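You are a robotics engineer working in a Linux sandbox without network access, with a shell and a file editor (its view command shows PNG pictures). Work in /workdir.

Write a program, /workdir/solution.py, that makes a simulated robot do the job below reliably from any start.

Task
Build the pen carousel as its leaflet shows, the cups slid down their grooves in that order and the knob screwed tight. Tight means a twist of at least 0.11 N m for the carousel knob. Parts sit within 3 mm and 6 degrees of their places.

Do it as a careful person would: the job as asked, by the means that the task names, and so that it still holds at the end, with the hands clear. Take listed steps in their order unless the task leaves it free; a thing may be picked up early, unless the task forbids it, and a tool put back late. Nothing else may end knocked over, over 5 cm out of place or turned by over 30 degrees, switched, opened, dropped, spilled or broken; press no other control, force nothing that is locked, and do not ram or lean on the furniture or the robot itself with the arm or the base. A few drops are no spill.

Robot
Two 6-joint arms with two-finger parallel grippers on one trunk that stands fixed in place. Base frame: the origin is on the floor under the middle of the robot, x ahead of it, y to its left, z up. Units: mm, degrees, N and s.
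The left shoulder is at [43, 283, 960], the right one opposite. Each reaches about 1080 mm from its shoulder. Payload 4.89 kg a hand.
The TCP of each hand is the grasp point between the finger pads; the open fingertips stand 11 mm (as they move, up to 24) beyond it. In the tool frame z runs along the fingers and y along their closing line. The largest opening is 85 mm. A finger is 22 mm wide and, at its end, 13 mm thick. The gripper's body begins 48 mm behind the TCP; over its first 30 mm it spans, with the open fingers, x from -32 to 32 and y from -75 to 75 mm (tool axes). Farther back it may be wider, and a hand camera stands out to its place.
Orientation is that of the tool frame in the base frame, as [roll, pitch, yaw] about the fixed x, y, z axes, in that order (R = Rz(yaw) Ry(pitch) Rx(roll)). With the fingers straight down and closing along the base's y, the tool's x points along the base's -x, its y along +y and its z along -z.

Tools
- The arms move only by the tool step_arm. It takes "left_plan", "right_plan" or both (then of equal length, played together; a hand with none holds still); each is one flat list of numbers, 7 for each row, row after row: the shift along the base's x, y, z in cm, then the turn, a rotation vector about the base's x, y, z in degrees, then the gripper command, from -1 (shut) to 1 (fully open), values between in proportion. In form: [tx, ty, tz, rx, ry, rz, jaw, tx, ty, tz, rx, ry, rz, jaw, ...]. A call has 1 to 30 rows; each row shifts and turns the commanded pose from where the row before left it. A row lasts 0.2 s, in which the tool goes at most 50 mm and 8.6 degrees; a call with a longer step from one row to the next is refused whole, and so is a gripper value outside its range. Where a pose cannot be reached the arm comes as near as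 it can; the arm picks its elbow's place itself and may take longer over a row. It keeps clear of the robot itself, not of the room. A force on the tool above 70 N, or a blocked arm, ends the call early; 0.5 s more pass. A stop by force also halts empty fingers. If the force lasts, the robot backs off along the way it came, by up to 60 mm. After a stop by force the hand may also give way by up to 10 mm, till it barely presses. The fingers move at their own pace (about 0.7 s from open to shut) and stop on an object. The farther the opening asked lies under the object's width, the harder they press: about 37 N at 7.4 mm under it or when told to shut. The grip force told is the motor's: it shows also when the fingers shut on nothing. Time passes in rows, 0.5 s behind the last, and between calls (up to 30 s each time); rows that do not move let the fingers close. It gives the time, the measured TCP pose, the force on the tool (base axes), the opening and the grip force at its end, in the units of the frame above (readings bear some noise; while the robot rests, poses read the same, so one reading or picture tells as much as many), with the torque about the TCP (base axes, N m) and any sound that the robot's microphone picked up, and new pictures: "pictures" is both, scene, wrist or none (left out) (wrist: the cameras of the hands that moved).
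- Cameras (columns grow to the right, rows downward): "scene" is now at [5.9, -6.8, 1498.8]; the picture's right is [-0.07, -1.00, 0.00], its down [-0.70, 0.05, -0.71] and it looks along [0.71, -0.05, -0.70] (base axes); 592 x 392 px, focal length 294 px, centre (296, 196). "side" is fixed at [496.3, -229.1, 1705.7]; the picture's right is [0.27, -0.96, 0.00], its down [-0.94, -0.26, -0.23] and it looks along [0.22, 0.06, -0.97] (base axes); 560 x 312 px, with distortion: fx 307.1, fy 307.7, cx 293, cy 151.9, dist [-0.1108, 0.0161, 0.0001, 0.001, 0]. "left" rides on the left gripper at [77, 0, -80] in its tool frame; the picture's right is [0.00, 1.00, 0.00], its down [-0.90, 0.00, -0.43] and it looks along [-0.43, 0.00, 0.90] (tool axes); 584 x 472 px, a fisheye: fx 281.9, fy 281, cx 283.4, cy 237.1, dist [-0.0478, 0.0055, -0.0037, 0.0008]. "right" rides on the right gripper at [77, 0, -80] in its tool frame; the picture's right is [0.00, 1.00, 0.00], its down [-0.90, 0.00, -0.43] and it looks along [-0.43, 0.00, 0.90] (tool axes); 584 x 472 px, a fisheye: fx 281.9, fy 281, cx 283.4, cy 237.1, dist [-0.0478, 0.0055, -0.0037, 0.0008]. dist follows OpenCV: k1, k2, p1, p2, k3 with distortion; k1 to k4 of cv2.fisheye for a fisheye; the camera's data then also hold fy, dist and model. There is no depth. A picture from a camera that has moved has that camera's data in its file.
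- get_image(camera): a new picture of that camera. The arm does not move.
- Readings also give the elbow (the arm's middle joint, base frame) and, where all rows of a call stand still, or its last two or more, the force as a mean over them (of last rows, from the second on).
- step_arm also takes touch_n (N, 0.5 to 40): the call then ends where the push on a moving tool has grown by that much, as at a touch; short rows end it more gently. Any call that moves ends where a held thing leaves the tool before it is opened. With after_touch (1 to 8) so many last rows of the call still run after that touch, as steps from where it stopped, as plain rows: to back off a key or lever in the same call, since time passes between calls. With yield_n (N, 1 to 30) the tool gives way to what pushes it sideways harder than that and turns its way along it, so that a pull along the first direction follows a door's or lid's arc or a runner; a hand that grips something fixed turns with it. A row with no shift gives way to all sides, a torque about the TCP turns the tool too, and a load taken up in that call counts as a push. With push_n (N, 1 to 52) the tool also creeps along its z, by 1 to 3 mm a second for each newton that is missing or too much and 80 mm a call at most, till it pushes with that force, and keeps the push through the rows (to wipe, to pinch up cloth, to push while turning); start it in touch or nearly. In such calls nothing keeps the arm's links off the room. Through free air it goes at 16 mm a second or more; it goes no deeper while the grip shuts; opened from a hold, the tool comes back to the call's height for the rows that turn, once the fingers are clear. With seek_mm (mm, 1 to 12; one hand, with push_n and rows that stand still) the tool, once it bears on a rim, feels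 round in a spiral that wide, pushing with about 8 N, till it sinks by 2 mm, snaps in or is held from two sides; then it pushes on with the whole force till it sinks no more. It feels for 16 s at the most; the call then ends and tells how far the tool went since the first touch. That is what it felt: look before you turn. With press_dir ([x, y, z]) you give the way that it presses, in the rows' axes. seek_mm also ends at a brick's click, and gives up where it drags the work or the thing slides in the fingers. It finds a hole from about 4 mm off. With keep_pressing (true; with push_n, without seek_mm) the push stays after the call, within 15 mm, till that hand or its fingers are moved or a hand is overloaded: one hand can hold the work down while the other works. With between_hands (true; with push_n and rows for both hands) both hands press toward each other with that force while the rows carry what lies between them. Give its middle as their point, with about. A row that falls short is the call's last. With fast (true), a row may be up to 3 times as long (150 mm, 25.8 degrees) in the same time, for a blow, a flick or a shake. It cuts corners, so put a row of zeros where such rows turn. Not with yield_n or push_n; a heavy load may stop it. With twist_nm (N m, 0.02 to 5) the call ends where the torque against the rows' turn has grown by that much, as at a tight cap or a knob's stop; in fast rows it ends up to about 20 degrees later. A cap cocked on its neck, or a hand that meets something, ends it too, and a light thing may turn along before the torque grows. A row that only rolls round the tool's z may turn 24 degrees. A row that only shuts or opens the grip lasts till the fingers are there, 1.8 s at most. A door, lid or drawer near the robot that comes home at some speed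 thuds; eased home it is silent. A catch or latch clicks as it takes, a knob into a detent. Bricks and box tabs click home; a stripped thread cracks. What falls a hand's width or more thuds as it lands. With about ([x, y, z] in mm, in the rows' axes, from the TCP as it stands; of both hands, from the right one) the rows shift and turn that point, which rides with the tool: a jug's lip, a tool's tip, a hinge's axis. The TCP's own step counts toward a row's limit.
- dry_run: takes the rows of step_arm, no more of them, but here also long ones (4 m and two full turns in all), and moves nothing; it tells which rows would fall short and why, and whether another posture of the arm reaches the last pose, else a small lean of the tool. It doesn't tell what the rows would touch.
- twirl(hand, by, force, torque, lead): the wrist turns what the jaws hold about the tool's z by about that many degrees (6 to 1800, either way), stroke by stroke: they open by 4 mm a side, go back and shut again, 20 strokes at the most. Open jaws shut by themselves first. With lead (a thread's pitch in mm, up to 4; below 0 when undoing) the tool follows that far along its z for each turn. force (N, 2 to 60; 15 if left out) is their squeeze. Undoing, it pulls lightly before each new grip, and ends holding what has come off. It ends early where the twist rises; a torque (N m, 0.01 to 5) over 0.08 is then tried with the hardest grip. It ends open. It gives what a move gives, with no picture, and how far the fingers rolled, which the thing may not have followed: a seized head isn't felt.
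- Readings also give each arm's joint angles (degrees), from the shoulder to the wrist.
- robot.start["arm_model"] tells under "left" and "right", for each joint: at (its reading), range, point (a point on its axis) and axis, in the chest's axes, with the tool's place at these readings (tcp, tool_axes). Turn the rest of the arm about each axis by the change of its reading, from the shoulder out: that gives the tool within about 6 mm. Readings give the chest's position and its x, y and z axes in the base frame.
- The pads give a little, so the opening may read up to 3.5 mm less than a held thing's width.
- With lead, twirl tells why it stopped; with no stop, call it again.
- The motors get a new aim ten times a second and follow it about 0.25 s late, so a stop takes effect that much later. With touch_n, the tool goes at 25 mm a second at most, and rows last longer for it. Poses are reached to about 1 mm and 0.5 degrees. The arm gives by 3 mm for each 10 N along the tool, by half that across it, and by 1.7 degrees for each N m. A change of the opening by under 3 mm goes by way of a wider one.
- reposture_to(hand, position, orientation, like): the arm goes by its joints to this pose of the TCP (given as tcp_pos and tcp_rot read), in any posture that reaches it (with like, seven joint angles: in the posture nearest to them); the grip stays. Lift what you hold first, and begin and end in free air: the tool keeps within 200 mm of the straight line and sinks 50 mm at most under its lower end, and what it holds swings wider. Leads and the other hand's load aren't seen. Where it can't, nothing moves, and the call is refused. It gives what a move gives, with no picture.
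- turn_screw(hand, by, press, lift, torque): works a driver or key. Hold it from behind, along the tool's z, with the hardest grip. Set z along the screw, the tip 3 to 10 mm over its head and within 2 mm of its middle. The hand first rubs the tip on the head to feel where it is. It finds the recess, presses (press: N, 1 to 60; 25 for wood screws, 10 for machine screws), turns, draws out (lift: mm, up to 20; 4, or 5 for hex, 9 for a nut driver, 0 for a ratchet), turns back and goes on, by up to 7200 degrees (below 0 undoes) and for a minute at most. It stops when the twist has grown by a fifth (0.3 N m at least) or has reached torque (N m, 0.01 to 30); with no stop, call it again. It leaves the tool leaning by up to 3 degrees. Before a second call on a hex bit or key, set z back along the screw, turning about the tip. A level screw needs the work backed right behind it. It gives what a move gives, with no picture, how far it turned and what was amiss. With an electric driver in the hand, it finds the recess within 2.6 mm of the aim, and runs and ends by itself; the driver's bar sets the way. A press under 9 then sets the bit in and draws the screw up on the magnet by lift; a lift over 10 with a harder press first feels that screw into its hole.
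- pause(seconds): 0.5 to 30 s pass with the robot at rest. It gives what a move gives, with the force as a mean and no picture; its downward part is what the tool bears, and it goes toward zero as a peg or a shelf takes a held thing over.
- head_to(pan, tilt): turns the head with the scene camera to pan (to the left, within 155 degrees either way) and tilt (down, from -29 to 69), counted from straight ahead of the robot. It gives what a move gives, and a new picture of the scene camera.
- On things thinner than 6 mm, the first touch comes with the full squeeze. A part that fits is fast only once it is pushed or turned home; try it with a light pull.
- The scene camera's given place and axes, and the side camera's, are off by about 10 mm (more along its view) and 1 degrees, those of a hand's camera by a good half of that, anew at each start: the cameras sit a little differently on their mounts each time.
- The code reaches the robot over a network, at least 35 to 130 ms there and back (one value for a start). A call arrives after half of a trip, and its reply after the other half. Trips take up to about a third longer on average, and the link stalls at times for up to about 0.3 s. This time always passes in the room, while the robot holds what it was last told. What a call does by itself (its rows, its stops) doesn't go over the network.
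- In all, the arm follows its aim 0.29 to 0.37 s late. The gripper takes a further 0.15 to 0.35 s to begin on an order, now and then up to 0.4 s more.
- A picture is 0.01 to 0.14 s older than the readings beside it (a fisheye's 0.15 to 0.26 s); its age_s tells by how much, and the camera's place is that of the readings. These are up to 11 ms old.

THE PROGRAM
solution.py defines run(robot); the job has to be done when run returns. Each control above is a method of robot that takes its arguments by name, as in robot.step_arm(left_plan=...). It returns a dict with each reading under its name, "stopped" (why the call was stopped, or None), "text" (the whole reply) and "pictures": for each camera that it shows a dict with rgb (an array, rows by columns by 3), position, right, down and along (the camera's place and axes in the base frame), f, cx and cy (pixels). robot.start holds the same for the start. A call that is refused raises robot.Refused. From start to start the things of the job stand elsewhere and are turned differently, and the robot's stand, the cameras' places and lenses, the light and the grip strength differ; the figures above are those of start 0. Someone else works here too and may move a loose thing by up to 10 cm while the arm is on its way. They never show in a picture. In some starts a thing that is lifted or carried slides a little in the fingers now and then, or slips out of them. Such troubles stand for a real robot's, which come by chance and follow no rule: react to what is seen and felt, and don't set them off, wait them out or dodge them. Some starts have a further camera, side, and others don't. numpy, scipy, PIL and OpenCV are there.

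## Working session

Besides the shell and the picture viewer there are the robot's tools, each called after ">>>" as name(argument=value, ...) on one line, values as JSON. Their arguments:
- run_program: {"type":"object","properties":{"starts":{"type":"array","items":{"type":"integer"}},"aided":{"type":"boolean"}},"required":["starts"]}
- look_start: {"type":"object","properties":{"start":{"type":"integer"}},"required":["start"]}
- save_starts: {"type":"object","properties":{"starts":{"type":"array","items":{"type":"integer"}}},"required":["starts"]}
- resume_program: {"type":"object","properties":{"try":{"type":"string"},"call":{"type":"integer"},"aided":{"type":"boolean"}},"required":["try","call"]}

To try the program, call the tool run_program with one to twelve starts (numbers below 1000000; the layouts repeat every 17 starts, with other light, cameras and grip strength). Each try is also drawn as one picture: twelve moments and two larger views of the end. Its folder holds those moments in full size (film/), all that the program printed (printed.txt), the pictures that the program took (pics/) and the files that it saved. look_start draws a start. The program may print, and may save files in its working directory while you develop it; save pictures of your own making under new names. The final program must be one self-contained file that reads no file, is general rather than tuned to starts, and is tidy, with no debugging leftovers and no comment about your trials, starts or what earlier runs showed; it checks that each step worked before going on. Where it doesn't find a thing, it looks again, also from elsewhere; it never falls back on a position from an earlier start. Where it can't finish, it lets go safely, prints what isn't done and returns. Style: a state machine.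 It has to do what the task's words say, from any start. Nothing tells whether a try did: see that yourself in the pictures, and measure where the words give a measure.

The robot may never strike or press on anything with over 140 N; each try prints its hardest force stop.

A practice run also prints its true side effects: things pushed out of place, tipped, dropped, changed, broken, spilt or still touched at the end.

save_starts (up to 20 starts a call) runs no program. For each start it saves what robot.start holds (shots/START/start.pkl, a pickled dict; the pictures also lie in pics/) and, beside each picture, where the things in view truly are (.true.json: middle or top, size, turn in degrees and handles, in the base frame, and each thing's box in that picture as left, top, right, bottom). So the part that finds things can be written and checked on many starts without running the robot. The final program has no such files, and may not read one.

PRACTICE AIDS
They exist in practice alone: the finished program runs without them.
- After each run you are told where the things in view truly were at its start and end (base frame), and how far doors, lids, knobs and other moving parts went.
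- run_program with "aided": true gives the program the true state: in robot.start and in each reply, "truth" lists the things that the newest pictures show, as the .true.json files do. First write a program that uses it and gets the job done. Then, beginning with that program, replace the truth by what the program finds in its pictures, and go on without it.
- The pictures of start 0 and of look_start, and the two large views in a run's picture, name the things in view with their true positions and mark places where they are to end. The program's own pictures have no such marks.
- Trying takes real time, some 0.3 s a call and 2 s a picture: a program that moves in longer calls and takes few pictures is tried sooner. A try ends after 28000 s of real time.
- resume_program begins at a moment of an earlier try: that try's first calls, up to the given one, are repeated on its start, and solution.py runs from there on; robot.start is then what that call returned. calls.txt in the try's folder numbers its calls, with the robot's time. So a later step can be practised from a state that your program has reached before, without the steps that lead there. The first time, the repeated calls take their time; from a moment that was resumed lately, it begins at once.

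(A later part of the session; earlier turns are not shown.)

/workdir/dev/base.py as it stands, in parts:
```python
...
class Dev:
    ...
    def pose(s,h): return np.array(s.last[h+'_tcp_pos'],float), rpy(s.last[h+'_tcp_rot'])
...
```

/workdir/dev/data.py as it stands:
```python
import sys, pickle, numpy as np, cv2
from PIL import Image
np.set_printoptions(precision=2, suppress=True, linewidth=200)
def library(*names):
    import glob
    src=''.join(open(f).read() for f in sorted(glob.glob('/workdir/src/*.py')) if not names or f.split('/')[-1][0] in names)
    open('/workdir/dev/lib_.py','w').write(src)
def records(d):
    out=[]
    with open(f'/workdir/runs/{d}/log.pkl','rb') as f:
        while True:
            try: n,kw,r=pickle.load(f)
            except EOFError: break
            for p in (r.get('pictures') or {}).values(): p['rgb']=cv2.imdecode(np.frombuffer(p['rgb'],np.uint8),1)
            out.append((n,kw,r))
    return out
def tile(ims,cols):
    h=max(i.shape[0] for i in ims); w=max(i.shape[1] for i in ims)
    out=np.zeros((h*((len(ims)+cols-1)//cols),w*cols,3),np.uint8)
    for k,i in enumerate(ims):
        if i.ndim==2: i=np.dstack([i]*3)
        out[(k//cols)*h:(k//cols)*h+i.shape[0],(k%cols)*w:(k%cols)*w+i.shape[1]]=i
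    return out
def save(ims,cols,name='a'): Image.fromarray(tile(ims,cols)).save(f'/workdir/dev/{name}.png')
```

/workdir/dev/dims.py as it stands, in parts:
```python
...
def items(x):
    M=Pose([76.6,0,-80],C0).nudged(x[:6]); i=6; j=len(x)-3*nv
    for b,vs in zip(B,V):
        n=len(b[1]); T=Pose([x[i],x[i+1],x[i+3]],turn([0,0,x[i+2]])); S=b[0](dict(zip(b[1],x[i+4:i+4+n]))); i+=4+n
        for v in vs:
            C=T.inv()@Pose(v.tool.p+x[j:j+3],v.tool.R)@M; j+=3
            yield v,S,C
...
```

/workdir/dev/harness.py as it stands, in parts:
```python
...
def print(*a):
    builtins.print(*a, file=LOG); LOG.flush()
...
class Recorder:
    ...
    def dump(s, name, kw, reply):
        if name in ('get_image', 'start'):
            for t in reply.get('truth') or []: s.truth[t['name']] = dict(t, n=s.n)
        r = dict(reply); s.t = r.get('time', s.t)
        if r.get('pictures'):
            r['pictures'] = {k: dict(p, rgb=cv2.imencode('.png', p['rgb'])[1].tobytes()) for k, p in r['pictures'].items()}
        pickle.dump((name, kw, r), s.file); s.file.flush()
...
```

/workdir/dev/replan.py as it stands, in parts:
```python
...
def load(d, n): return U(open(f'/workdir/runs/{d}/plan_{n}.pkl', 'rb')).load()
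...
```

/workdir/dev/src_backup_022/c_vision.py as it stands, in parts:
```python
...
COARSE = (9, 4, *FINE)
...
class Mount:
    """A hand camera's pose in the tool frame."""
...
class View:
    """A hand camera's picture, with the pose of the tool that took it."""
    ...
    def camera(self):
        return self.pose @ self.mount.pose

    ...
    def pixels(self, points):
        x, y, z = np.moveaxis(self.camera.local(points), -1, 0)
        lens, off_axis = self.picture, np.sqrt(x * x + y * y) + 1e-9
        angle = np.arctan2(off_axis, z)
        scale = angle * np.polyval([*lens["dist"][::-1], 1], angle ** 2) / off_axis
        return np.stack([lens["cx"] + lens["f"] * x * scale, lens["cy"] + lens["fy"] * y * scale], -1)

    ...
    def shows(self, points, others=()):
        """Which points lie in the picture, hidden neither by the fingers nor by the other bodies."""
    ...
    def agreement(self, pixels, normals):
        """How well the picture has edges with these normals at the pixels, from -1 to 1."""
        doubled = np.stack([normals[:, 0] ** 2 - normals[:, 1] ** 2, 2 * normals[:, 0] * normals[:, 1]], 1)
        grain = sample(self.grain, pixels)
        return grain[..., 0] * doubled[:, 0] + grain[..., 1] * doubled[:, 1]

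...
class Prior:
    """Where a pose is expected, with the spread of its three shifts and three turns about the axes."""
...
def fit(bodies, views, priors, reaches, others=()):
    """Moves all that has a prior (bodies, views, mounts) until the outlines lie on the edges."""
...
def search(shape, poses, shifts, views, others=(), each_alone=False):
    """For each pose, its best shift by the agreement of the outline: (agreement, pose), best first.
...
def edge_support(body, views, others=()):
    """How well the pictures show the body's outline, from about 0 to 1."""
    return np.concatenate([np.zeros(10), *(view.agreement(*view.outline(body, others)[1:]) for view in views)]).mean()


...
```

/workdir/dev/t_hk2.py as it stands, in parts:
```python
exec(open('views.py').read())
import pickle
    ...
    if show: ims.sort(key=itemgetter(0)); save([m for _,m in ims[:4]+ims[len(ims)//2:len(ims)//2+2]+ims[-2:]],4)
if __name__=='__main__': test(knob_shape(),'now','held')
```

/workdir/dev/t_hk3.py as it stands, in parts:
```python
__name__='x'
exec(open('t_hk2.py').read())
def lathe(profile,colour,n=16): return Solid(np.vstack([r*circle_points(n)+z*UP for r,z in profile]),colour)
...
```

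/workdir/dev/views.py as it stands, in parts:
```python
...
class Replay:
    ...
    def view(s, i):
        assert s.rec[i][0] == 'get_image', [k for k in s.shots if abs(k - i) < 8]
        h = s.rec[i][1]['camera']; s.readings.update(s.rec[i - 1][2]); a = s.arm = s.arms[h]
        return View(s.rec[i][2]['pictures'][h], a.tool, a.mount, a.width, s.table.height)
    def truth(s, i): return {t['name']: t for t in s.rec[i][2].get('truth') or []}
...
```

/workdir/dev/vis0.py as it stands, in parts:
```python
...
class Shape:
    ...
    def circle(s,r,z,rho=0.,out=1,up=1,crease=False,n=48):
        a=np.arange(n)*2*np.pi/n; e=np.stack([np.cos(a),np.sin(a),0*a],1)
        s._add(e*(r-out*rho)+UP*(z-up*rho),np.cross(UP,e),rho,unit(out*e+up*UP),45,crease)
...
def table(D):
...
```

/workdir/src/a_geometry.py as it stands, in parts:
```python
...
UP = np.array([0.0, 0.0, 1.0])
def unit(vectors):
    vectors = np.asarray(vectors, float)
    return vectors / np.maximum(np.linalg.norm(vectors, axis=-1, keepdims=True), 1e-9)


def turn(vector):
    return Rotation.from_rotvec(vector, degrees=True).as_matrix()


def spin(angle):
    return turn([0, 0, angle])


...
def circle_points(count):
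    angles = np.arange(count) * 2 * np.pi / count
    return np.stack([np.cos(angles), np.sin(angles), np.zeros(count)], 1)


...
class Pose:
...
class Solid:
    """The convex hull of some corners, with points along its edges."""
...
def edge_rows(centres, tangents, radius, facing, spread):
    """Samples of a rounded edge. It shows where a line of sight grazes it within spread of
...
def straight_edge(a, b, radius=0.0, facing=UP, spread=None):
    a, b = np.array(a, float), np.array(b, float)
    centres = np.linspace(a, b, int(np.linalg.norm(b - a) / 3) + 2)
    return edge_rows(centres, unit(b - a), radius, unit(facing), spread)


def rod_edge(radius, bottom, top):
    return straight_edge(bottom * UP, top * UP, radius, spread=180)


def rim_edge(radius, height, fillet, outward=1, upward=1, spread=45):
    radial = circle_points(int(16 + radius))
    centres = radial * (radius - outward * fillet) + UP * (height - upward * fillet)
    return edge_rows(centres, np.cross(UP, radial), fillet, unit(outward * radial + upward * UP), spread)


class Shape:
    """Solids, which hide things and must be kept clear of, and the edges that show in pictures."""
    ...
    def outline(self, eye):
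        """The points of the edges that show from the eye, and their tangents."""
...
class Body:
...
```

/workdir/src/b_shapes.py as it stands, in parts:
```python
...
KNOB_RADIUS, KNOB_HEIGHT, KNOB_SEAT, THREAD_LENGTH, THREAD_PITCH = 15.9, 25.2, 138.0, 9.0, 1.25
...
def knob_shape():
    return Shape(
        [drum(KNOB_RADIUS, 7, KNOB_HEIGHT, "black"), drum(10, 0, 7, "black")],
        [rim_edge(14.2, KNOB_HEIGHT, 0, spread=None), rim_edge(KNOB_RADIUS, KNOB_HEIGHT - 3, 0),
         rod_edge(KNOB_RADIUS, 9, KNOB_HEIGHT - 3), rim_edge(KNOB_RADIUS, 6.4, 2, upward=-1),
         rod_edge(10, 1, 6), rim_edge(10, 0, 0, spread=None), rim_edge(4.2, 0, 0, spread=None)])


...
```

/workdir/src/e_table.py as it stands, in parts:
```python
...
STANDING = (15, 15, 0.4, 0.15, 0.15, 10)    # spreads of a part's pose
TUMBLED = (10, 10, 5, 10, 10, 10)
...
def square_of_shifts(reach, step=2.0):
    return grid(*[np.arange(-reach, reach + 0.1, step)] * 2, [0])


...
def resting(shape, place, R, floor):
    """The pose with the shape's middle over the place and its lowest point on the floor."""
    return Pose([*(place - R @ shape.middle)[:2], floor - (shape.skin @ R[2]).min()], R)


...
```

>>> run_program(starts=[2,4,5,7,9,11,13,15], aided=true)

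```text
start 2: the program ran to its end; ended at 887 s after 375 calls; force stops 0; side effects: none; picture: runs/023_start2/film.png
truly, at the start (base frame, mm): carousel foot middle [757.0, -63.0, 805.0], turned -87.0 degrees; bearing ring middle [768.0, -205.0, 734.0], turned -56.0 degrees; carousel turntable middle [821.0, 136.0, 786.0], turned -72.0 degrees; red pen cup middle [669.0, -271.0, 780.0], turned 169.0 degrees; yellow pen cup middle [644.0, -190.0, 774.0], turned -94.0 degrees; teal pen cup middle [910.0, -135.0, 768.0], turned -108.0 degrees; blue pen cup middle [834.0, -301.0, 762.0], turned 10.0 degrees; carousel knob middle [682.0, 63.0, 743.0], turned 87.0 degrees; teal washi tape roll middle [670.0, 300.0, 742.0], turned -90.0 degrees; yellow washi tape roll middle [780.0, 305.0, 737.0], turned -90.0 degrees
truly, at the end (base frame, mm): carousel foot middle [756.0, -62.0, 805.0], turned -90.0 degrees; bearing ring middle [755.0, -63.0, 750.0], turned -34.0 degrees; carousel turntable middle [756.0, -63.0, 811.0], turned -107.0 degrees; red pen cup middle [742.0, -109.0, 810.0], turned -108.0 degrees; yellow pen cup middle [802.0, -77.0, 804.0], turned -17.0 degrees; teal pen cup middle [769.0, -16.0, 798.0], turned 73.0 degrees; blue pen cup middle [709.0, -49.0, 792.0], turned 163.0 degrees; carousel knob middle [756.0, -62.0, 881.0], turned 177.0 degrees; tape spindle middle [730.0, 570.0, 783.0], turned -90.0 degrees; tape stand middle [710.0, 430.0, 761.0], turned -90.0 degrees; teal washi tape roll middle [670.0, 300.0, 742.0], turned -90.0 degrees
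built 7 t 886.9

start 4: the program ran to its end; ended at 671 s after 298 calls; force stops 0; side effects: none; picture: runs/023_start4/film.png
truly, at the start (base frame, mm): carousel foot middle [709.0, -62.0, 805.0], turned -86.0 degrees; bearing ring middle [892.0, -99.0, 734.0], turned 97.0 degrees; carousel turntable middle [751.0, 125.0, 786.0], turned -95.0 degrees; red pen cup middle [665.0, -233.0, 780.0], turned 69.0 degrees; yellow pen cup middle [764.0, -247.0, 774.0], turned -77.0 degrees; teal pen cup middle [834.0, -352.0, 768.0], turned 75.0 degrees; blue pen cup middle [856.0, -186.0, 762.0], turned 7.0 degrees; carousel knob middle [878.0, 86.0, 743.0], turned 51.0 degrees; teal washi tape roll middle [670.0, 300.0, 742.0], turned -90.0 degrees; yellow washi tape roll middle [780.0, 305.0, 737.0], turned -90.0 degrees; tape stand middle [710.0, 430.0, 761.0], turned -90.0 degrees
truly, at the end (base frame, mm): carousel foot middle [709.0, -62.0, 805.0], turned -87.0 degrees; bearing ring middle [708.0, -63.0, 750.0], turned 88.0 degrees; carousel turntable middle [708.0, -62.0, 811.0], turned -122.0 degrees; red pen cup middle [734.0, -21.0, 810.0], turned 58.0 degrees; yellow pen cup middle [667.0, -35.0, 804.0], turned 147.0 degrees; teal pen cup middle [682.0, -102.0, 798.0], turned -122.0 degrees; blue pen cup middle [749.0, -88.0, 792.0], turned -32.0 degrees; carousel knob middle [709.0, -62.0, 881.0], turned 36.0 degrees; tape spindle middle [730.0, 570.0, 783.0], turned -90.0 degrees; tape stand middle [710.0, 430.0, 761.0], turned -90.0 degrees; teal washi tape roll middle [670.0, 300.0, 742.0], turned -90.0 degrees
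built 7 t 670.9

start 5: the program ran to its end; ended at 962 s after 415 calls; force stops 0; side effects: none; picture: runs/023_start5/film.png
truly, at the start (base frame, mm): carousel foot middle [765.0, -78.0, 805.0], turned -105.0 degrees; bearing ring middle [619.0, 23.0, 734.0], turned 37.0 degrees; carousel turntable middle [782.0, 121.0, 786.0], turned -98.0 degrees; red pen cup middle [791.0, -388.0, 780.0], turned 141.0 degrees; yellow pen cup middle [898.0, -248.0, 774.0], turned 34.0 degrees; teal pen cup middle [790.0, -264.0, 768.0], turned -155.0 degrees; blue pen cup middle [683.0, -212.0, 762.0], turned 177.0 degrees; carousel knob middle [593.0, 218.0, 743.0], turned 59.0 degrees; teal washi tape roll middle [670.0, 300.0, 742.0], turned -90.0 degrees; yellow washi tape roll middle [780.0, 305.0, 737.0], turned -90.0 degrees; tape stand middle [710.0, 430.0, 761.0], turned -90.0 degrees
truly, at the end (base frame, mm): carousel foot middle [755.0, -139.0, 805.0], turned -108.0 degrees; bearing ring middle [755.0, -140.0, 750.0], turned 44.0 degrees; carousel turntable middle [756.0, -140.0, 811.0], turned -123.0 degrees; red pen cup middle [782.0, -99.0, 810.0], turned 57.0 degrees; yellow pen cup middle [716.0, -113.0, 804.0], turned 147.0 degrees; teal pen cup middle [729.0, -180.0, 798.0], turned -125.0 degrees; blue pen cup middle [797.0, -166.0, 792.0], turned -33.0 degrees; carousel knob middle [755.0, -139.0, 881.0], turned 134.0 degrees; tape spindle middle [730.0, 570.0, 783.0], turned -90.0 degrees; tape stand middle [710.0, 430.0, 761.0], turned -90.0 degrees; teal washi tape roll middle [670.0, 300.0, 742.0], turned -90.0 degrees
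built 7 t 962.1

start 7: the program ran to its end; ended at 844 s after 363 calls; force stops 0; side effects: none; picture: runs/023_start7/film.png
truly, at the start (base frame, mm): carousel foot middle [742.0, -74.0, 805.0], turned -91.0 degrees; bearing ring middle [849.0, -10.0, 734.0], turned 91.0 degrees; carousel turntable middle [795.0, 143.0, 786.0], turned 64.0 degrees; red pen cup middle [823.0, -341.0, 780.0], turned -112.0 degrees; yellow pen cup middle [718.0, -216.0, 774.0], turned -9.0 degrees; teal pen cup middle [889.0, -159.0, 768.0], turned 133.0 degrees; blue pen cup middle [612.0, -5.0, 762.0], turned 83.0 degrees; carousel knob middle [641.0, 213.0, 743.0], turned -39.0 degrees; teal washi tape roll middle [670.0, 300.0, 742.0], turned -90.0 degrees; yellow washi tape roll middle [780.0, 305.0, 737.0], turned -90.0 degrees; tape stand middle [710.0, 430.0, 761.0], turned -90.0 degrees; pink washi tape roll middle [860.0, 390.0, 737.0], turned -90.0 degrees
truly, at the end (base frame, mm): carousel foot middle [742.0, -73.0, 805.0], turned -92.0 degrees; bearing ring middle [742.0, -73.0, 750.0], turned 87.0 degrees; carousel turntable middle [742.0, -73.0, 811.0], turned 27.0 degrees; red pen cup middle [763.0, -116.0, 810.0], turned -63.0 degrees; yellow pen cup middle [785.0, -52.0, 804.0], turned 27.0 degrees; teal pen cup middle [720.0, -30.0, 798.0], turned 117.0 degrees; blue pen cup middle [698.0, -95.0, 792.0], turned -153.0 degrees; carousel knob middle [742.0, -73.0, 881.0], turned -83.0 degrees; tape spindle middle [730.0, 570.0, 783.0], turned -90.0 degrees; tape stand middle [710.0, 430.0, 761.0], turned -90.0 degrees; teal washi tape roll middle [670.0, 300.0, 742.0], turned -90.0 degrees
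built 7 t 843.6

start 9: the program ran to its end; ended at 1006 s after 338 calls; force stops 0; side effects: pc table on the floor; picture: runs/023_start9/film.png
truly, at the start (base frame, mm): carousel foot middle [749.0, -46.0, 805.0], turned -80.0 degrees; bearing ring middle [628.0, 76.0, 734.0], turned -78.0 degrees; carousel turntable middle [798.0, 149.0, 786.0], turned -96.0 degrees; red pen cup middle [881.0, -9.0, 780.0], turned -48.0 degrees; yellow pen cup middle [787.0, -333.0, 774.0], turned 29.0 degrees; teal pen cup middle [655.0, -261.0, 768.0], turned -99.0 degrees; blue pen cup middle [835.0, -217.0, 762.0], turned 79.0 degrees; carousel knob middle [665.0, 211.0, 743.0], turned -113.0 degrees; teal washi tape roll middle [670.0, 300.0, 742.0], turned -90.0 degrees; yellow washi tape roll middle [780.0, 305.0, 737.0], turned -90.0 degrees; tape stand middle [710.0, 430.0, 761.0], turned -90.0 degrees; pink washi tape roll middle [860.0, 390.0, 737.0], turned -90.0 degrees; blue washi tape roll middle [860.0, 475.0, 740.0], turned -90.0 degrees; tape spindle middle [730.0, 570.0, 783.0], turned -90.0 degrees; tape stand leaflet middle [1039.0, 430.0, 863.0], turned -90.0 degrees
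truly, at the end (base frame, mm): carousel foot middle [749.0, -46.0, 805.0], turned -80.0 degrees; bearing ring middle [749.0, -45.0, 750.0], turned -100.0 degrees; carousel turntable middle [128.0, 976.0, 40.0], turned 38.0 degrees; red pen cup middle [886.0, -13.0, 780.0], turned -49.0 degrees; yellow pen cup middle [787.0, -333.0, 774.0], turned 29.0 degrees; teal pen cup middle [655.0, -261.0, 768.0], turned -99.0 degrees; blue pen cup middle [835.0, -217.0, 762.0], turned 79.0 degrees; carousel knob middle [665.0, 211.0, 743.0], turned -113.0 degrees; tape spindle middle [730.0, 570.0, 783.0], turned -90.0 degrees; tape stand middle [710.0, 430.0, 761.0], turned -90.0 degrees; teal washi tape roll middle [670.0, 300.0, 742.0], turned -90.0 degrees
built 1 t 1006.2

start 11: the program ran to its end; ended at 844 s after 377 calls; force stops 0; side effects: none; picture: runs/023_start11/film.png
truly, at the start (base frame, mm): carousel foot middle [662.0, -70.0, 805.0], turned 33.0 degrees; bearing ring middle [717.0, -248.0, 734.0], turned -177.0 degrees; carousel turntable middle [813.0, 152.0, 786.0], turned -158.0 degrees; red pen cup middle [829.0, -117.0, 780.0], turned -110.0 degrees; yellow pen cup middle [903.0, -223.0, 774.0], turned 104.0 degrees; teal pen cup middle [805.0, -310.0, 768.0], turned -131.0 degrees; blue pen cup middle [641.0, -254.0, 762.0], turned 120.0 degrees; carousel knob middle [665.0, 179.0, 743.0], turned -122.0 degrees; teal washi tape roll middle [670.0, 300.0, 742.0], turned -90.0 degrees; yellow washi tape roll middle [780.0, 305.0, 737.0], turned -90.0 degrees; tape stand middle [710.0, 430.0, 761.0], turned -90.0 degrees; pink washi tape roll middle [860.0, 390.0, 737.0], turned -90.0 degrees
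truly, at the end (base frame, mm): carousel foot middle [662.0, -70.0, 805.0], turned 29.0 degrees; bearing ring middle [662.0, -70.0, 750.0], turned 144.0 degrees; carousel turntable middle [662.0, -70.0, 811.0], turned 161.0 degrees; red pen cup middle [645.0, -116.0, 810.0], turned -110.0 degrees; yellow pen cup middle [707.0, -87.0, 804.0], turned -20.0 degrees; teal pen cup middle [678.0, -25.0, 798.0], turned 71.0 degrees; blue pen cup middle [617.0, -54.0, 792.0], turned 160.0 degrees; carousel knob middle [662.0, -70.0, 881.0], turned -170.0 degrees; tape spindle middle [730.0, 570.0, 783.0], turned -90.0 degrees; tape stand middle [710.0, 430.0, 761.0], turned -90.0 degrees; teal washi tape roll middle [670.0, 300.0, 742.0], turned -90.0 degrees
built 7 t 843.9

start 13: the program ran to its end; ended at 723 s after 311 calls; force stops 0; side effects: none; picture: runs/023_start13/film.png
truly, at the start (base frame, mm): carousel foot middle [790.0, -99.0, 805.0], turned 63.0 degrees; bearing ring middle [952.0, -19.0, 734.0], turned -2.0 degrees; carousel turntable middle [874.0, 106.0, 786.0], turned 177.0 degrees; red pen cup middle [851.0, -259.0, 780.0], turned 66.0 degrees; yellow pen cup middle [735.0, -391.0, 774.0], turned 110.0 degrees; teal pen cup middle [934.0, -356.0, 768.0], turned -83.0 degrees; blue pen cup middle [827.0, -346.0, 762.0], turned 80.0 degrees; carousel knob middle [738.0, 128.0, 743.0], turned 104.0 degrees; teal washi tape roll middle [720.0, 300.0, 742.0], turned -90.0 degrees
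truly, at the end (base frame, mm): carousel foot middle [790.0, -99.0, 805.0], turned 63.0 degrees; bearing ring middle [791.0, -99.0, 750.0], turned -24.0 degrees; carousel turntable middle [791.0, -99.0, 811.0], turned 179.0 degrees; red pen cup middle [792.0, -51.0, 810.0], turned 89.0 degrees; yellow pen cup middle [742.0, -98.0, 804.0], turned 179.0 degrees; teal pen cup middle [790.0, -147.0, 798.0], turned -91.0 degrees; blue pen cup middle [839.0, -100.0, 792.0], turned 0.0 degrees; carousel knob middle [790.0, -99.0, 881.0], turned -141.0 degrees; tape spindle middle [780.0, 570.0, 783.0], turned -90.0 degrees; tape stand middle [760.0, 430.0, 761.0], turned -90.0 degrees
built 7 t 722.5

start 15: the program ran to its end; ended at 1186 s after 551 calls; force stops 0; side effects: none; picture: runs/023_start15/film.png
truly, at the start (base frame, mm): carousel foot middle [889.0, -59.0, 805.0], turned 93.0 degrees; bearing ring middle [719.0, -61.0, 734.0], turned 63.0 degrees; carousel turntable middle [907.0, 149.0, 786.0], turned -75.0 degrees; red pen cup middle [991.0, -202.0, 780.0], turned 123.0 degrees; yellow pen cup middle [739.0, 39.0, 774.0], turned 69.0 degrees; teal pen cup middle [780.0, -186.0, 768.0], turned 33.0 degrees; blue pen cup middle [746.0, -331.0, 762.0], turned 108.0 degrees; carousel knob middle [750.0, 109.0, 743.0], turned -175.0 degrees; teal washi tape roll middle [770.0, 300.0, 742.0], turned -90.0 degrees; tape stand middle [810.0, 430.0, 761.0], turned -90.0 degrees; yellow washi tape roll middle [880.0, 305.0, 737.0], turned -90.0 degrees; tape spindle middle [830.0, 570.0, 783.0], turned -90.0 degrees; pink washi tape roll middle [960.0, 390.0, 737.0], turned -90.0 degrees
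truly, at the end (base frame, mm): carousel foot middle [827.0, -129.0, 805.0], turned 93.0 degrees; bearing ring middle [828.0, -130.0, 750.0], turned 55.0 degrees; carousel turntable middle [828.0, -129.0, 811.0], turned -46.0 degrees; red pen cup middle [862.0, -164.0, 810.0], turned -45.0 degrees; yellow pen cup middle [863.0, -96.0, 804.0], turned 45.0 degrees; teal pen cup middle [795.0, -94.0, 798.0], turned 134.0 degrees; blue pen cup middle [794.0, -163.0, 792.0], turned -136.0 degrees; carousel knob middle [827.0, -129.0, 881.0], turned -121.0 degrees
built 7 t 1185.8
```

```bash
cd /workdir; python3 dev/judge.py 023 | grep -v "vantage" | cut -c1-190 | head -150
```

```text
== 023_start2 END t=887 calls 
   90 DROP turntable from [803.  27. 901.]
   90 # 95 ['heard: thud']
   90 carry: forced drop
   98 LANDED turntable [807.0, 35.0, 798.0] tilt 9 from axis 110 call 100
   98 seated turntable False [0.79 0.74] [ -0.1   -0.18 -10.71   0.12   0.06  -0.06]
   98 plan left turntable mounts=True cost 36 lean 0->7 roll 75->72 from [804.  27. 740.] to [757. -63. 754.] cpu 2.1
   140 plan right red cup mounts=False cost 26 lean 0->0 roll -103->-15 from [ 665. -270.  730.] to [ 719. -287.  730.] cpu 2.4
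   302 DROP knob from [753.  53. 838.]
   302 # 305 ['heard: thud']
   302 carry: forced drop
   308 LANDED knob [752.0, 53.0, 743.0] tilt 0 from axis 117 call 310
   308 plan right knob mounts=False cost 63 lean 12->12 roll 32->24 from [752.  53. 730.] to [708.  88. 730.] cpu 7.9
   probes ring:5.1 turn:7.4 red:6.0 yell:6.5 teal:6.4 blue:7.0 knob:3.5 examine 2
== 023_start4 END t=671 calls 
   91 DROP turntable from [735.  -8. 902.]
   91 mate: forced drop
   95 LANDED turntable [766.0, 42.0, 796.0] tilt 7 from axis 118 call 97
   95 plan right turntable mounts=True cost 36 lean 0->7 roll 36->42 from [762.  36. 741.] to [709. -62. 755.] cpu 2.5
   probes ring:7.8 turn: turn:7.7 red:7.8 yell:6.5 teal:4.7 blue:5.3 knob:5.9 examine 1
== 023_start5 END t=962 calls 
   215 The knob is not where it was.
   229 DROP knob from [811.  56. 811.]
   229 carry: forced drop
   236 LANDED knob [796.0, 10.0, 743.0] tilt 180 from axis 93 call 238
   236 plan right foot mounts=False cost 23 lean 0->0 roll 104->108 from [766. -78. 731.] to [ 756. -140.  730.] cpu 78.9
   255 plan left knob mounts=False cost 154 lean 55->35 roll 56->62 from [796.  10. 757.] to [782.  56. 746.] cpu 33.2
   299 choose: there is no way to handle the knob
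   303 plan left knob mounts=True cost 37 lean 4->3 roll 102->119 from [878. 112. 738.] to [ 756. -140.  869.] cpu 0.2
   318 take: the fingers did not close on the knob
   322 plan left knob mounts=False cost 40 lean 0->8 roll -18->-15 from [874. 116. 728.] to [804.  64. 730.] cpu 2.9
   324 The knob is not where it was.
   329 choose: there is no way to handle the knob
   333 plan left knob mounts=False cost 27 lean 0->0 roll 25->72 from [865. 115. 743.] to [870. 101. 746.] cpu 8.0
   probes ring:8.2 turn:7.3 red:7.1 yell:7.1 teal:5.8 blue:6.7 knob:5.3 examine 0
== 023_start7 END t=844 calls 
   89 DROP turntable from [773.  23. 902.]
   89 # 90 ['heard: thud']
   89 mate: forced drop
   93 LANDED turntable [791.0, 44.0, 795.0] tilt 7 from axis 128 call 95
   93 seated turntable False [0.67 0.68] [ 0.05  0.3  -3.1   0.18 -0.23 -2.39]
   93 plan left turntable mounts=True cost 35 lean 1->7 roll 82->88 from [789.  38. 739.] to [742. -74. 754.] cpu 2.2
   166 plan right yellow cup mounts=False cost 22 lean 0->0 roll 75->115 from [ 721. -216.  730.] to [ 747. -259.  730.] cpu 1.7
   269 The blue cup is not where it was.
   282 plan left blue cup mounts=True cost 61 lean 22->22 roll 100->-119 from [658.  23. 729.] to [697. -97. 760.] cpu 0.2
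   probes ring:8.1 turn: turn:6.6 red:7.0 yell:6.1 teal:0.0,6.3 blue:5.5 knob:4.8 examine 5
== 023_start9 END t=1006 calls
   94 DROP turntable from [785.  26. 900.]
   94 # 96 ['heard: thud, thud']
   94 mate: forced drop
   98 LANDED turntable [128.0, 976.0, 40.0] tilt 124 from axis 1195 call 100
   277 The turntable cannot be found.
   277 Not done: the turntable is not in its place.
   probes ring:7.1 turn: examine 0
== 023_start11 END t=844 calls 
   87 carry: the turntable does not sit in the fingers as it did
   94 plan left turntable mounts=False cost 0 lean 1->0 roll 79->70 from [797.  21. 882.] to [780. 100. 730.] cpu 0.2
   102 seated turntable False [0.73 0.47] [ 0.03 -0.06  0.1  -0.02 -0.02  0.  ]
   206 carry: the teal cup does not sit in the fingers as it did
   221 plan left teal cup mounts=False cost 112 lean 45->44 roll 74->103 from [730.  45. 756.] to [745. 139. 730.] cpu 4.2
   322 DROP knob from [754.  43. 822.]
   322 # 326 ['heard: thud']
   322 carry: forced drop
   329 LANDED knob [753.0, 31.0, 743.0] tilt 0 from axis 136 call 331
   probes ring:6.5 turn:7.5 red:6.0 yell:5.8 teal:6.3 blue:5.4 knob:5.1 examine 5
== 023_start13 END t=722 calls 
   0 plan right ring mounts=True cost 81 lean 22->22 roll 30->17 from [951. -19. 729.] to [790. -99. 745.] cpu 0.6
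   68 plan left turntable mounts=True cost 59 lean 12->12 roll 111->130 from [874. 106. 729.] to [791. -99. 754.] cpu 2.0
   257 DROP knob from [834.  46. 824.]
   257 carry: forced drop
   263 LANDED knob [840.0, 47.0, 743.0] tilt 0 from axis 155 call 265
   probes ring:7.7 turn:7.6 red:7.0 yell:6.3 teal:6.5 blue:6.4 knob:3.0 examine 7
== 023_start15 END t=1186 calls
   0 plan right teal cup mounts=False cost 11 lean 0->0 roll 26->1 from [ 783. -185.  729.] to [ 819. -296.  729.] cpu 0.8
   62 plan right foot mounts=False cost 45 lean 12->12 roll -118->-114 from [889. -60. 729.] to [ 828. -128.  729.] cpu 1.2
   114 plan left turntable mounts=True cost 86 lean 22->22 roll 94->145 from [907. 149. 729.] to [ 828. -129.  754.] cpu 1.8
   154 plan right red cup mounts=False cost 82 lean 12->12 roll -152->38 from [ 989. -199.  729.] to [ 734. -262.  729.] cpu 3.9
   313 DROP knob from [829.   6. 859.]
   313 # 318 ['heard: thud']
   313 carry: forced drop
   321 LANDED knob [881.0, 15.0, 746.0] tilt 90 from axis 154 call 323
   321 plan left knob mounts=False cost 59 lean 12->12 roll 121->114 from [881.  11. 729.] to [816.  40. 729.] cpu 7.0
   323 The knob is not where it was.
   330 plan left knob mounts=False cost 55 lean 12->12 roll 120->114 from [882.  15. 729.] to [816.  40. 729.] cpu 6.9
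   336 The knob is not where it was.
   340 plan left knob mounts=False cost 54 lean 12->12 roll 121->114 from [880.  14. 729.] to [816.  40. 729.] cpu 8.6
   346 The knob is not where it was.
   350 plan left knob mounts=False cost 55 lean 12->12 roll 121->114 from [881.  13. 729.] to [816.  40. 729.] cpu 5.3
   356 The knob is not where it was.
   360 plan left knob mounts=False cost 55 lean 12->12 roll 121->114 from [881.  14. 729.] to [816.  40. 729.] cpu 4.8
   366 The knob is not where it was.
   370 plan left knob mounts=False cost 54 lean 12->12 roll 120->114 from [882.  15. 729.] to [816.  40. 729.] cpu 4.9
   380 take: the fingers did not close on the knob
   385 plan left knob mounts=False cost 55 lean 12->12 roll 120->114 from [885.  13. 729.] to [816.  40. 729.] cpu 5.3
   387 The knob is not where it was.
   392 plan left knob mounts=False cost 57 lean 12->12 roll 119->114 from [882.  10. 729.] to [816.  40. 729.] cpu 7.0
   398 The knob is not where it was.
   402 plan left knob mounts=False cost 54 lean 12->12 roll 119->114 from [885.  13. 729.] to [816.  40. 729.] cpu 7.8
   408 The knob is not where it was.
   412 plan left knob mounts=False cost 54 lean 12->12 roll 119->114 from [884.  13. 729.] to [816.  40. 729.] cpu 5.9
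   418 The knob is not where it was.
   422 plan left knob mounts=False cost 57 lean 12->12 roll 119->114 from [882.  10. 729.] to [816.  40. 729.] cpu 8.5
   432 take: the fingers did not close on the knob
   438 plan left knob mounts=False cost 35 lean 0->0 roll 31->27 from [878.  20. 729.] to [816.  40. 729.] cpu 4.9
   probes ring:8.1 turn:7.7 red:6.7 yell:4.8 teal:6.3 blue:5.0 knob:1.6 examine 3
```

```bash
cd /workdir; grep -n -A22 "DROP knob" runs/023_start15/trace.txt | grep -v vantage | cut -c1-170; cd dev; cat > t_knob.py <<'EOF'
exec(open('views.py').read())
R=Replay(sys.argv[1]); a,b=map(int,sys.argv[2:4])
ims=[]
for i in R.shots:
    if not a<=i<=b: continue
    t=R.truth(i).get('carousel knob')
    if not t: continue
    v=R.view(i); c=np.array(t['centre'],float)
    d=np.linalg.norm(c-v.camera.p)
    if d>420: continue
    x,y=v.pixels(c[None])[0].round().astype(int); r=int(282*34/d)+2
    im=v.picture['rgb'][max(0,y-r):y+r,max(0,x-r):x+r]
    if im.size==0: continue
    im=cv2.resize((255*(im/255.)**0.6).astype(np.uint8),(240,240),interpolation=cv2.INTER_CUBIC)[::-1,::-1].copy()
    cv2.putText(im,'%d d%d t%s'%(i,d,t['tilt']),(2,14),0,0.5,(255,255,0),1); ims.append(im)
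save(ims[:21],7)
EOF
python3 t_knob.py 023_start15 320 395
```

```text
169:   DROP knob from [829.   6. 859.]
170-   # 318 ['heard: thud']
171-carry: forced drop
172-[319 t=561] recover right knob
173-[321 t=564] seek right ['knob']
174-   LANDED knob [881.0, 15.0, 746.0] tilt 90 from axis 154 call 323
175-   track knob False [-0. -1.] [829.37   4.55 902.4 ] ERR [-51.6 -10.5 169.1] yaw 0.0 tilt 0.1/90 
176-   locate knob True [881.02  11.12 729.33] tilt 0 ERR [ 0.  -3.9 -4. ] yaw 0.0 tilt 0.0/90 
177-   plan left knob mounts=False cost 59 lean 12->12 roll 121->114 from [881.  11. 729.] to [816.  40. 729.] cpu 7.0
178-[323 t=565] approach right knob
179-   track knob False [ 0.46 -1.  ] [881.02  11.12 729.33] ERR [ 0.  -3.9 -4. ] yaw 0.0 tilt 0.0/90 
180-The knob is not where it was.
181-[330 t=589] seek left ['knob']
182-   track knob False [ 0.46 -1.  ] [881.02  11.12 729.33] ERR [ 0.  -3.9 -4. ] yaw 0.0 tilt 0.0/90 
183-   locate knob False
184-   track knob True [0.55 0.82] [881.77  14.64 729.05] ERR [ 0.8 -0.4 -4.2] yaw 0.0 tilt 0.0/90 
185-   plan left knob mounts=False cost 55 lean 12->12 roll 120->114 from [882.  15. 729.] to [816.  40. 729.] cpu 6.9
186-[336 t=599] approach left knob
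187-   track knob False [ 0.46 -1.  ] [881.77  14.64 729.05] ERR [ 0.8 -0.4 -4.2] yaw 0.0 tilt 0.0/90 
188-The knob is not where it was.
189-[340 t=611] seek left ['knob']
190-   track knob False [ 0.45 -1.  ] [881.77  14.64 729.05] ERR [ 0.8 -0.4 -4.2] yaw 0.0 tilt 0.0/90 
191-   locate knob False
```

View /workdir/dev/a.png

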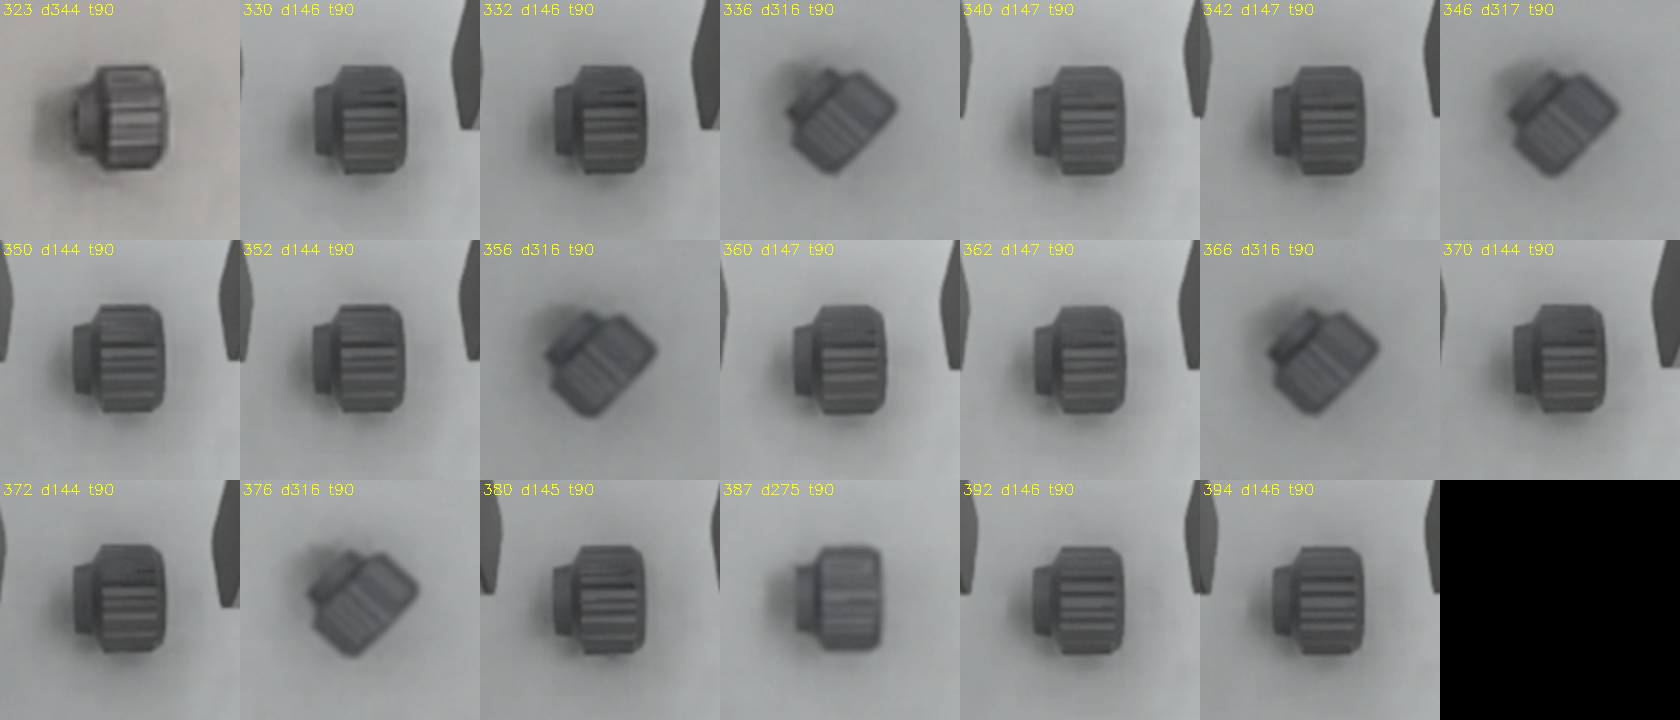

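```bash
cd /workdir/dev; cat > t_lk.py <<'EOF'
"""collects views of the tumbled knob"""
exec(open('views.py').read())
import pickle
out=[]
for d in sys.argv[2:]:
    R=Replay(d); last=None
    for i in R.shots[10:]:
        t=R.truth(i).get('carousel knob')
        if not t or t['tilt']<60 or t['centre'][2]>752: continue
        v=R.view(i); c=np.array(t['centre'],float)
        if np.linalg.norm(c-v.camera.p)>420 or not v.shows(c+12*circle_points(6)).all() or 27<R.arm.width<34: continue
        key=np.r_[v.camera.p,c]
        if any(np.linalg.norm(key-k)<8 for k in last or []): continue
        last=(last or [])+[key]
        out.append((d,i,t['tilt'],v.picture,v.pose.p,v.pose.R,v.mount.pose.p,v.mount.pose.R,R.arm.width,R.table.height,c))
pickle.dump(out,open(sys.argv[1],'wb'))
EOF
(python3 t_lk.py /tmp/l1.pkl 023_start15 023_start5 & python3 t_lk.py /tmp/l2.pkl 022_start12 021_start13; wait)
cat > t_lk2.py <<'EOF'
exec(open('views.py').read())
import pickle
D=pickle.load(open('/tmp/l1.pkl','rb'))+pickle.load(open('/tmp/l2.pkl','rb'))
L=[(d,i,kind,View(pic,Pose(p,R),Mount(Pose(mp,mR)),w,h),c) for d,i,kind,pic,p,R,mp,mR,w,h,c in D]
def best(S,v,c,tilt):
    poses=[resting(S,c,spin(a)@turn([0,tilt,0]),v.table) for a in (range(0,360,10) if tilt==90 else [0])]
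    out=[]
    for _,p in search(S,poses,square_of_shifts(8),[v])[:3]:
        b=Body(S,p); fit([b],[v],{b:Prior(p,TUMBLED if tilt else STANDING)},COARSE); out.append((edge_support(b,[v]),b))
    return max(out,key=itemgetter(0))
def ltest(S,skip=(),n=28):
    ims=[]
    for d,i,tilt,v,c in L:
        if (d[-2:],i) in skip: continue
        fits={t:best(S,v,c,t) for t in (0,90,180)}; e,b=fits[90 if tilt<135 else 180]
        dist=np.linalg.norm(c-v.camera.p); x,y=v.pixels(c[None])[0].round().astype(int); r=int(282*27/dist)
        im=cv2.resize((255*(v.picture['rgb'][max(0,y-r):y+r,max(0,x-r):x+r]/255.)**0.55).astype(np.uint8),(250,250),interpolation=cv2.INTER_CUBIC)
        _,px,nr=v.outline(b)
        for p,a in zip(px,v.agreement(px,nr)): cv2.circle(im,tuple(((p+.5-[x-r,y-r])*125/r).astype(int)),1,(0,255,0) if a>0.5 else (255,0,0),-1)
        cv2.putText(im,'%s:%d d%d t%d/%d'%(d[-2:],i,dist,b.pose.tilt,tilt),(2,14),0,0.5,(255,255,0),1)
        cv2.putText(im,' '.join('%.2f'%f[0] for f in fits.values()),(2,244),0,0.5,(255,255,0),1); ims.append(im)
    print(len(ims)); save(ims[:n],7)
if __name__=='__main__': ltest(knob_shape())
EOF
python3 t_lk2.py
```

```text
55
```

View /workdir/dev/a.png

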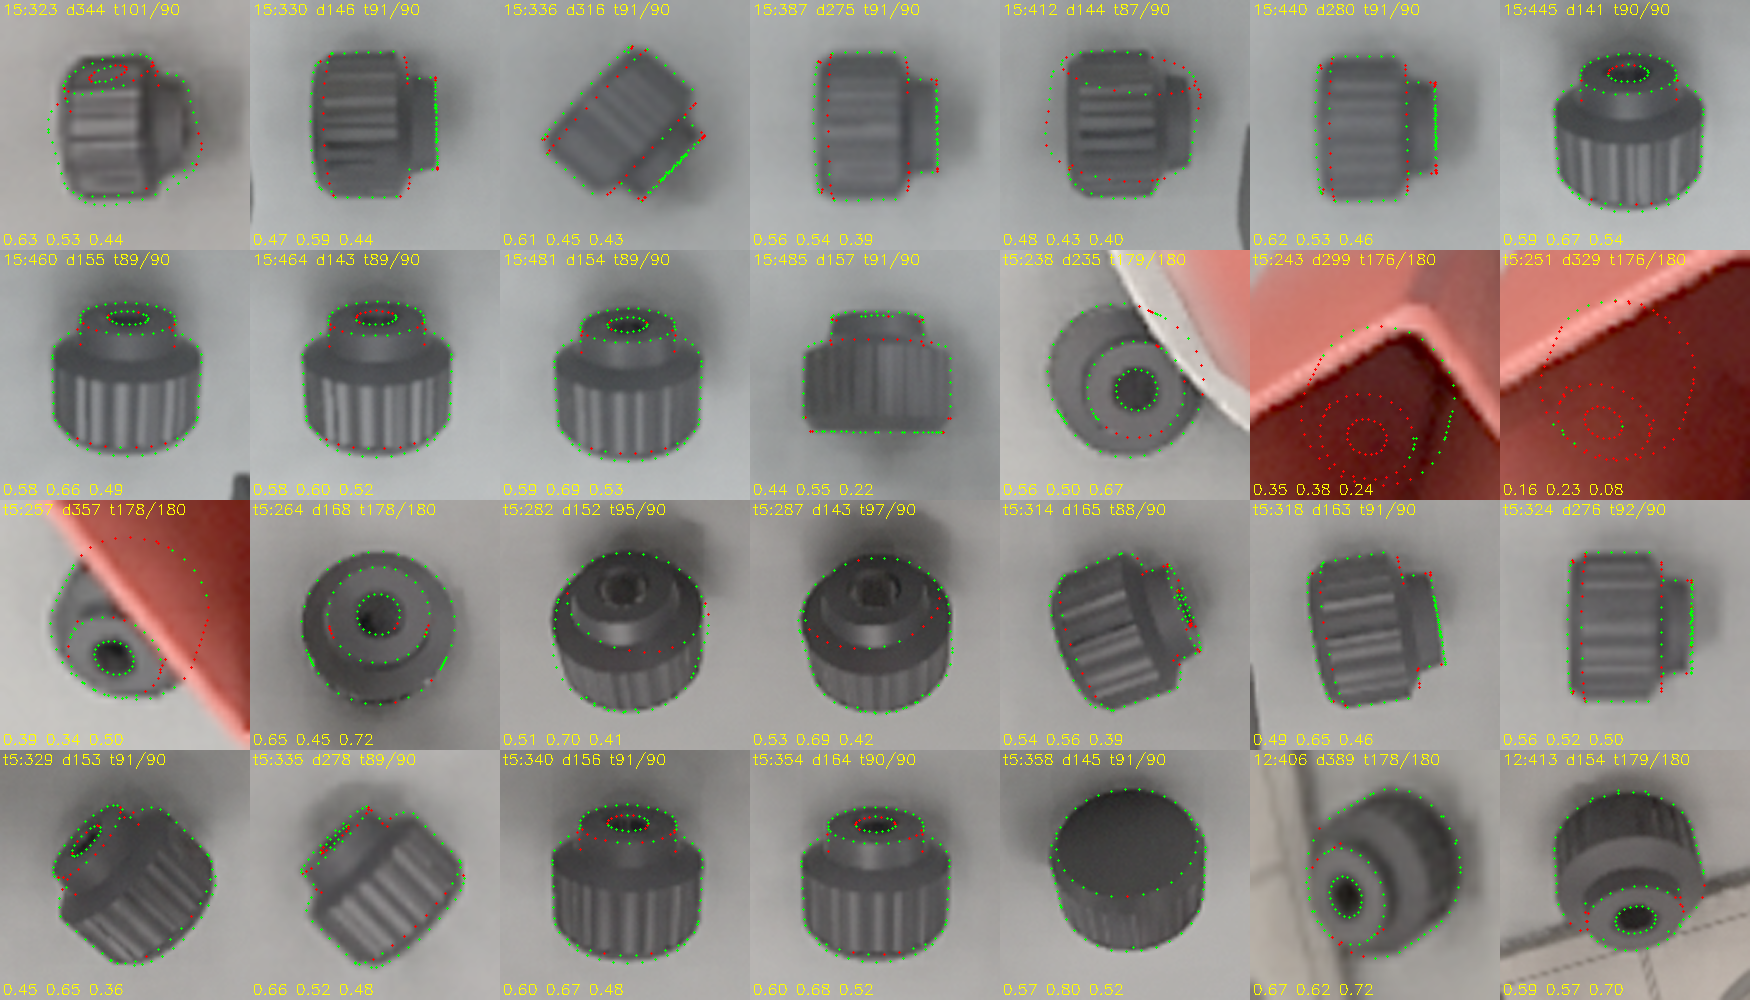

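```bash
cd /workdir/dev; cat > t_lk3.py <<'EOF'
__name__='x'
exec(open('t_lk2.py').read()); exec(open('t_hk2.py').read().split('\n',1)[1])
def rim(radius,height,slope,spread):
    radial = circle_points(int(16 + radius))
    f=np.cos(np.radians(slope))*radial+np.sin(np.radians(slope))*UP
    return edge_rows(radial*radius+UP*height, np.cross(UP, radial), 0.0, f, spread)
def cone(r0,z0,r1,z1,n=16):
    return np.vstack([straight_edge(r0*d+z0*UP,r1*d+z1*UP,0,(z1-z0)*d+(r0-r1)*UP,180/n*abs(z1-z0)/np.hypot(z1-z0,r1-r0)) for d in circle_points(n)])
def lathe(profile,colour,n=16): return Solid(np.vstack([r*circle_points(n)+z*UP for r,z in profile]),colour)
H=KNOB_HEIGHT; Rk=KNOB_RADIUS
def shape(z1=5,z2=8.5,z3=22.5,top=14.2,crease=False,cones=True,knurl=0):
    e=[rim_edge(top,H,0,spread=None), rim(Rk,z3,17,17), rod_edge(Rk,z2+1,z3-1), rim(Rk,z2,-30,None if crease else 30),
       rod_edge(10,1,z1-1), rim_edge(10,0,0,spread=None), rim_edge(4.2,0,0,spread=None)]
    if cones: e+=[cone(11,z1+.6,Rk-1,z2-.6)]
    for d in (circle_points(knurl) if knurl else []): e.append(straight_edge(Rk*d+12*UP,Rk*d+19*UP))
    return Shape([lathe([(10,z1),(Rk,z2),(Rk,z3),(top,H)],'black'),lathe([(10,0),(10,z1)],'black')],e)
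_outline=Shape.outline
def outline(self,eye):
    p,t=_outline(self,eye); k=np.abs((unit(p-eye)*t).sum(1))<ENDON
    k|=np.abs(t[:,2])>0.3
    return p[k],t[k]
Shape.outline=outline
SKIP={('t5',243),('t5',251),('t5',257)}
def stats(S,label):
    rows=[]
    for d,i,tilt,v,c in L+[(d,i,0,v,c) for d,i,k,v,c in V if k=='table' and v.shows(c+20*circle_points(6)).all()][::3]:
        if (d[-2:],i) in SKIP or np.linalg.norm((c-[797,-97,0])[:2])<110 and d.endswith('13') or d.endswith('12') and 455<i<530: continue
        f={t:best(S,v,c,t)[0] for t in (0,90,180)}; true=0 if tilt==0 else 90 if tilt<135 else 180
        rows.append((np.linalg.norm(c-v.camera.p),true,f[true],f[true]-max(e for t,e in f.items() if t!=true)))
    r=np.array(rows); print(label)
    for true in (0,90,180):
        for near in (1,0):
            q=r[(r[:,1]==true)&((r[:,0]<200)==near)]
            if len(q): print('   ',true,'near' if near else 'far ',len(q),'support',np.percentile(q[:,2],[0,50]),'margin',np.percentile(q[:,3],[0,25,50]))
exec(sys.argv[1])
EOF
(python3 t_lk3.py "ENDON=2; stats(knob_shape(),'old'); stats(shape(),'lathe'); ENDON=.85; stats(shape(),'lathe endon')" > o1.txt 2>&1 & python3 t_lk3.py "ENDON=.85; stats(shape(crease=True),'crease'); stats(shape(knurl=10),'knurl'); ltest(shape(crease=True),SKIP)" > o2.txt 2>&1; wait); cat o1.txt o2.txt
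```

```text
old
    0 near 10 support [0.72 0.77] margin [0.09 0.24 0.26]
    90 near 16 support [0.43 0.67] margin [-0.05  0.07  0.11]
    90 far  8 support [0.45 0.52] margin [-0.15 -0.1  -0.08]
    180 near 4 support [0.7  0.77] margin [0.08 0.11 0.13]
    180 far  2 support [0.67 0.7 ] margin [0.05 0.07 0.08]
lathe
    0 near 10 support [0.73 0.78] margin [0.18 0.24 0.25]
    90 near 16 support [0.55 0.69] margin [0.02 0.08 0.19]
    90 far  8 support [0.45 0.6 ] margin [-0.11 -0.1  -0.03]
    180 near 4 support [0.68 0.77] margin [0.08 0.09 0.11]
    180 far  2 support [0.67 0.71] margin [0.05 0.06 0.07]
lathe endon
    0 near 10 support [0.73 0.78] margin [0.17 0.2  0.22]
    90 near 16 support [0.65 0.72] margin [0.02 0.09 0.2 ]
    90 far  8 support [0.53 0.71] margin [-0.03 -0.02  0.07]
    180 near 4 support [0.68 0.77] margin [0.08 0.1  0.12]
    180 far  2 support [0.67 0.71] margin [0.03 0.04 0.06]
crease
    0 near 10 support [0.74 0.78] margin [0.1  0.12 0.17]
    90 near 16 support [0.59 0.68] margin [-0.03  0.07  0.15]
    90 far  8 support [0.53 0.69] margin [-0.03 -0.02  0.05]
    180 near 4 support [0.69 0.76] margin [0.05 0.1  0.12]
    180 far  2 support [0.65 0.7 ] margin [0.06 0.07 0.07]
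knurl
    0 near 10 support [0.66 0.72] margin [0.11 0.19 0.2 ]
    90 near 16 support [0.68 0.74] margin [0.12 0.19 0.25]
    90 far  8 support [0.59 0.73] margin [0.09 0.15 0.2 ]
    180 near 4 support [0.65 0.71] margin [0.06 0.07 0.09]
    180 far  2 support [0.56 0.62] margin [-0.06 -0.03 -0.  ]
52
```

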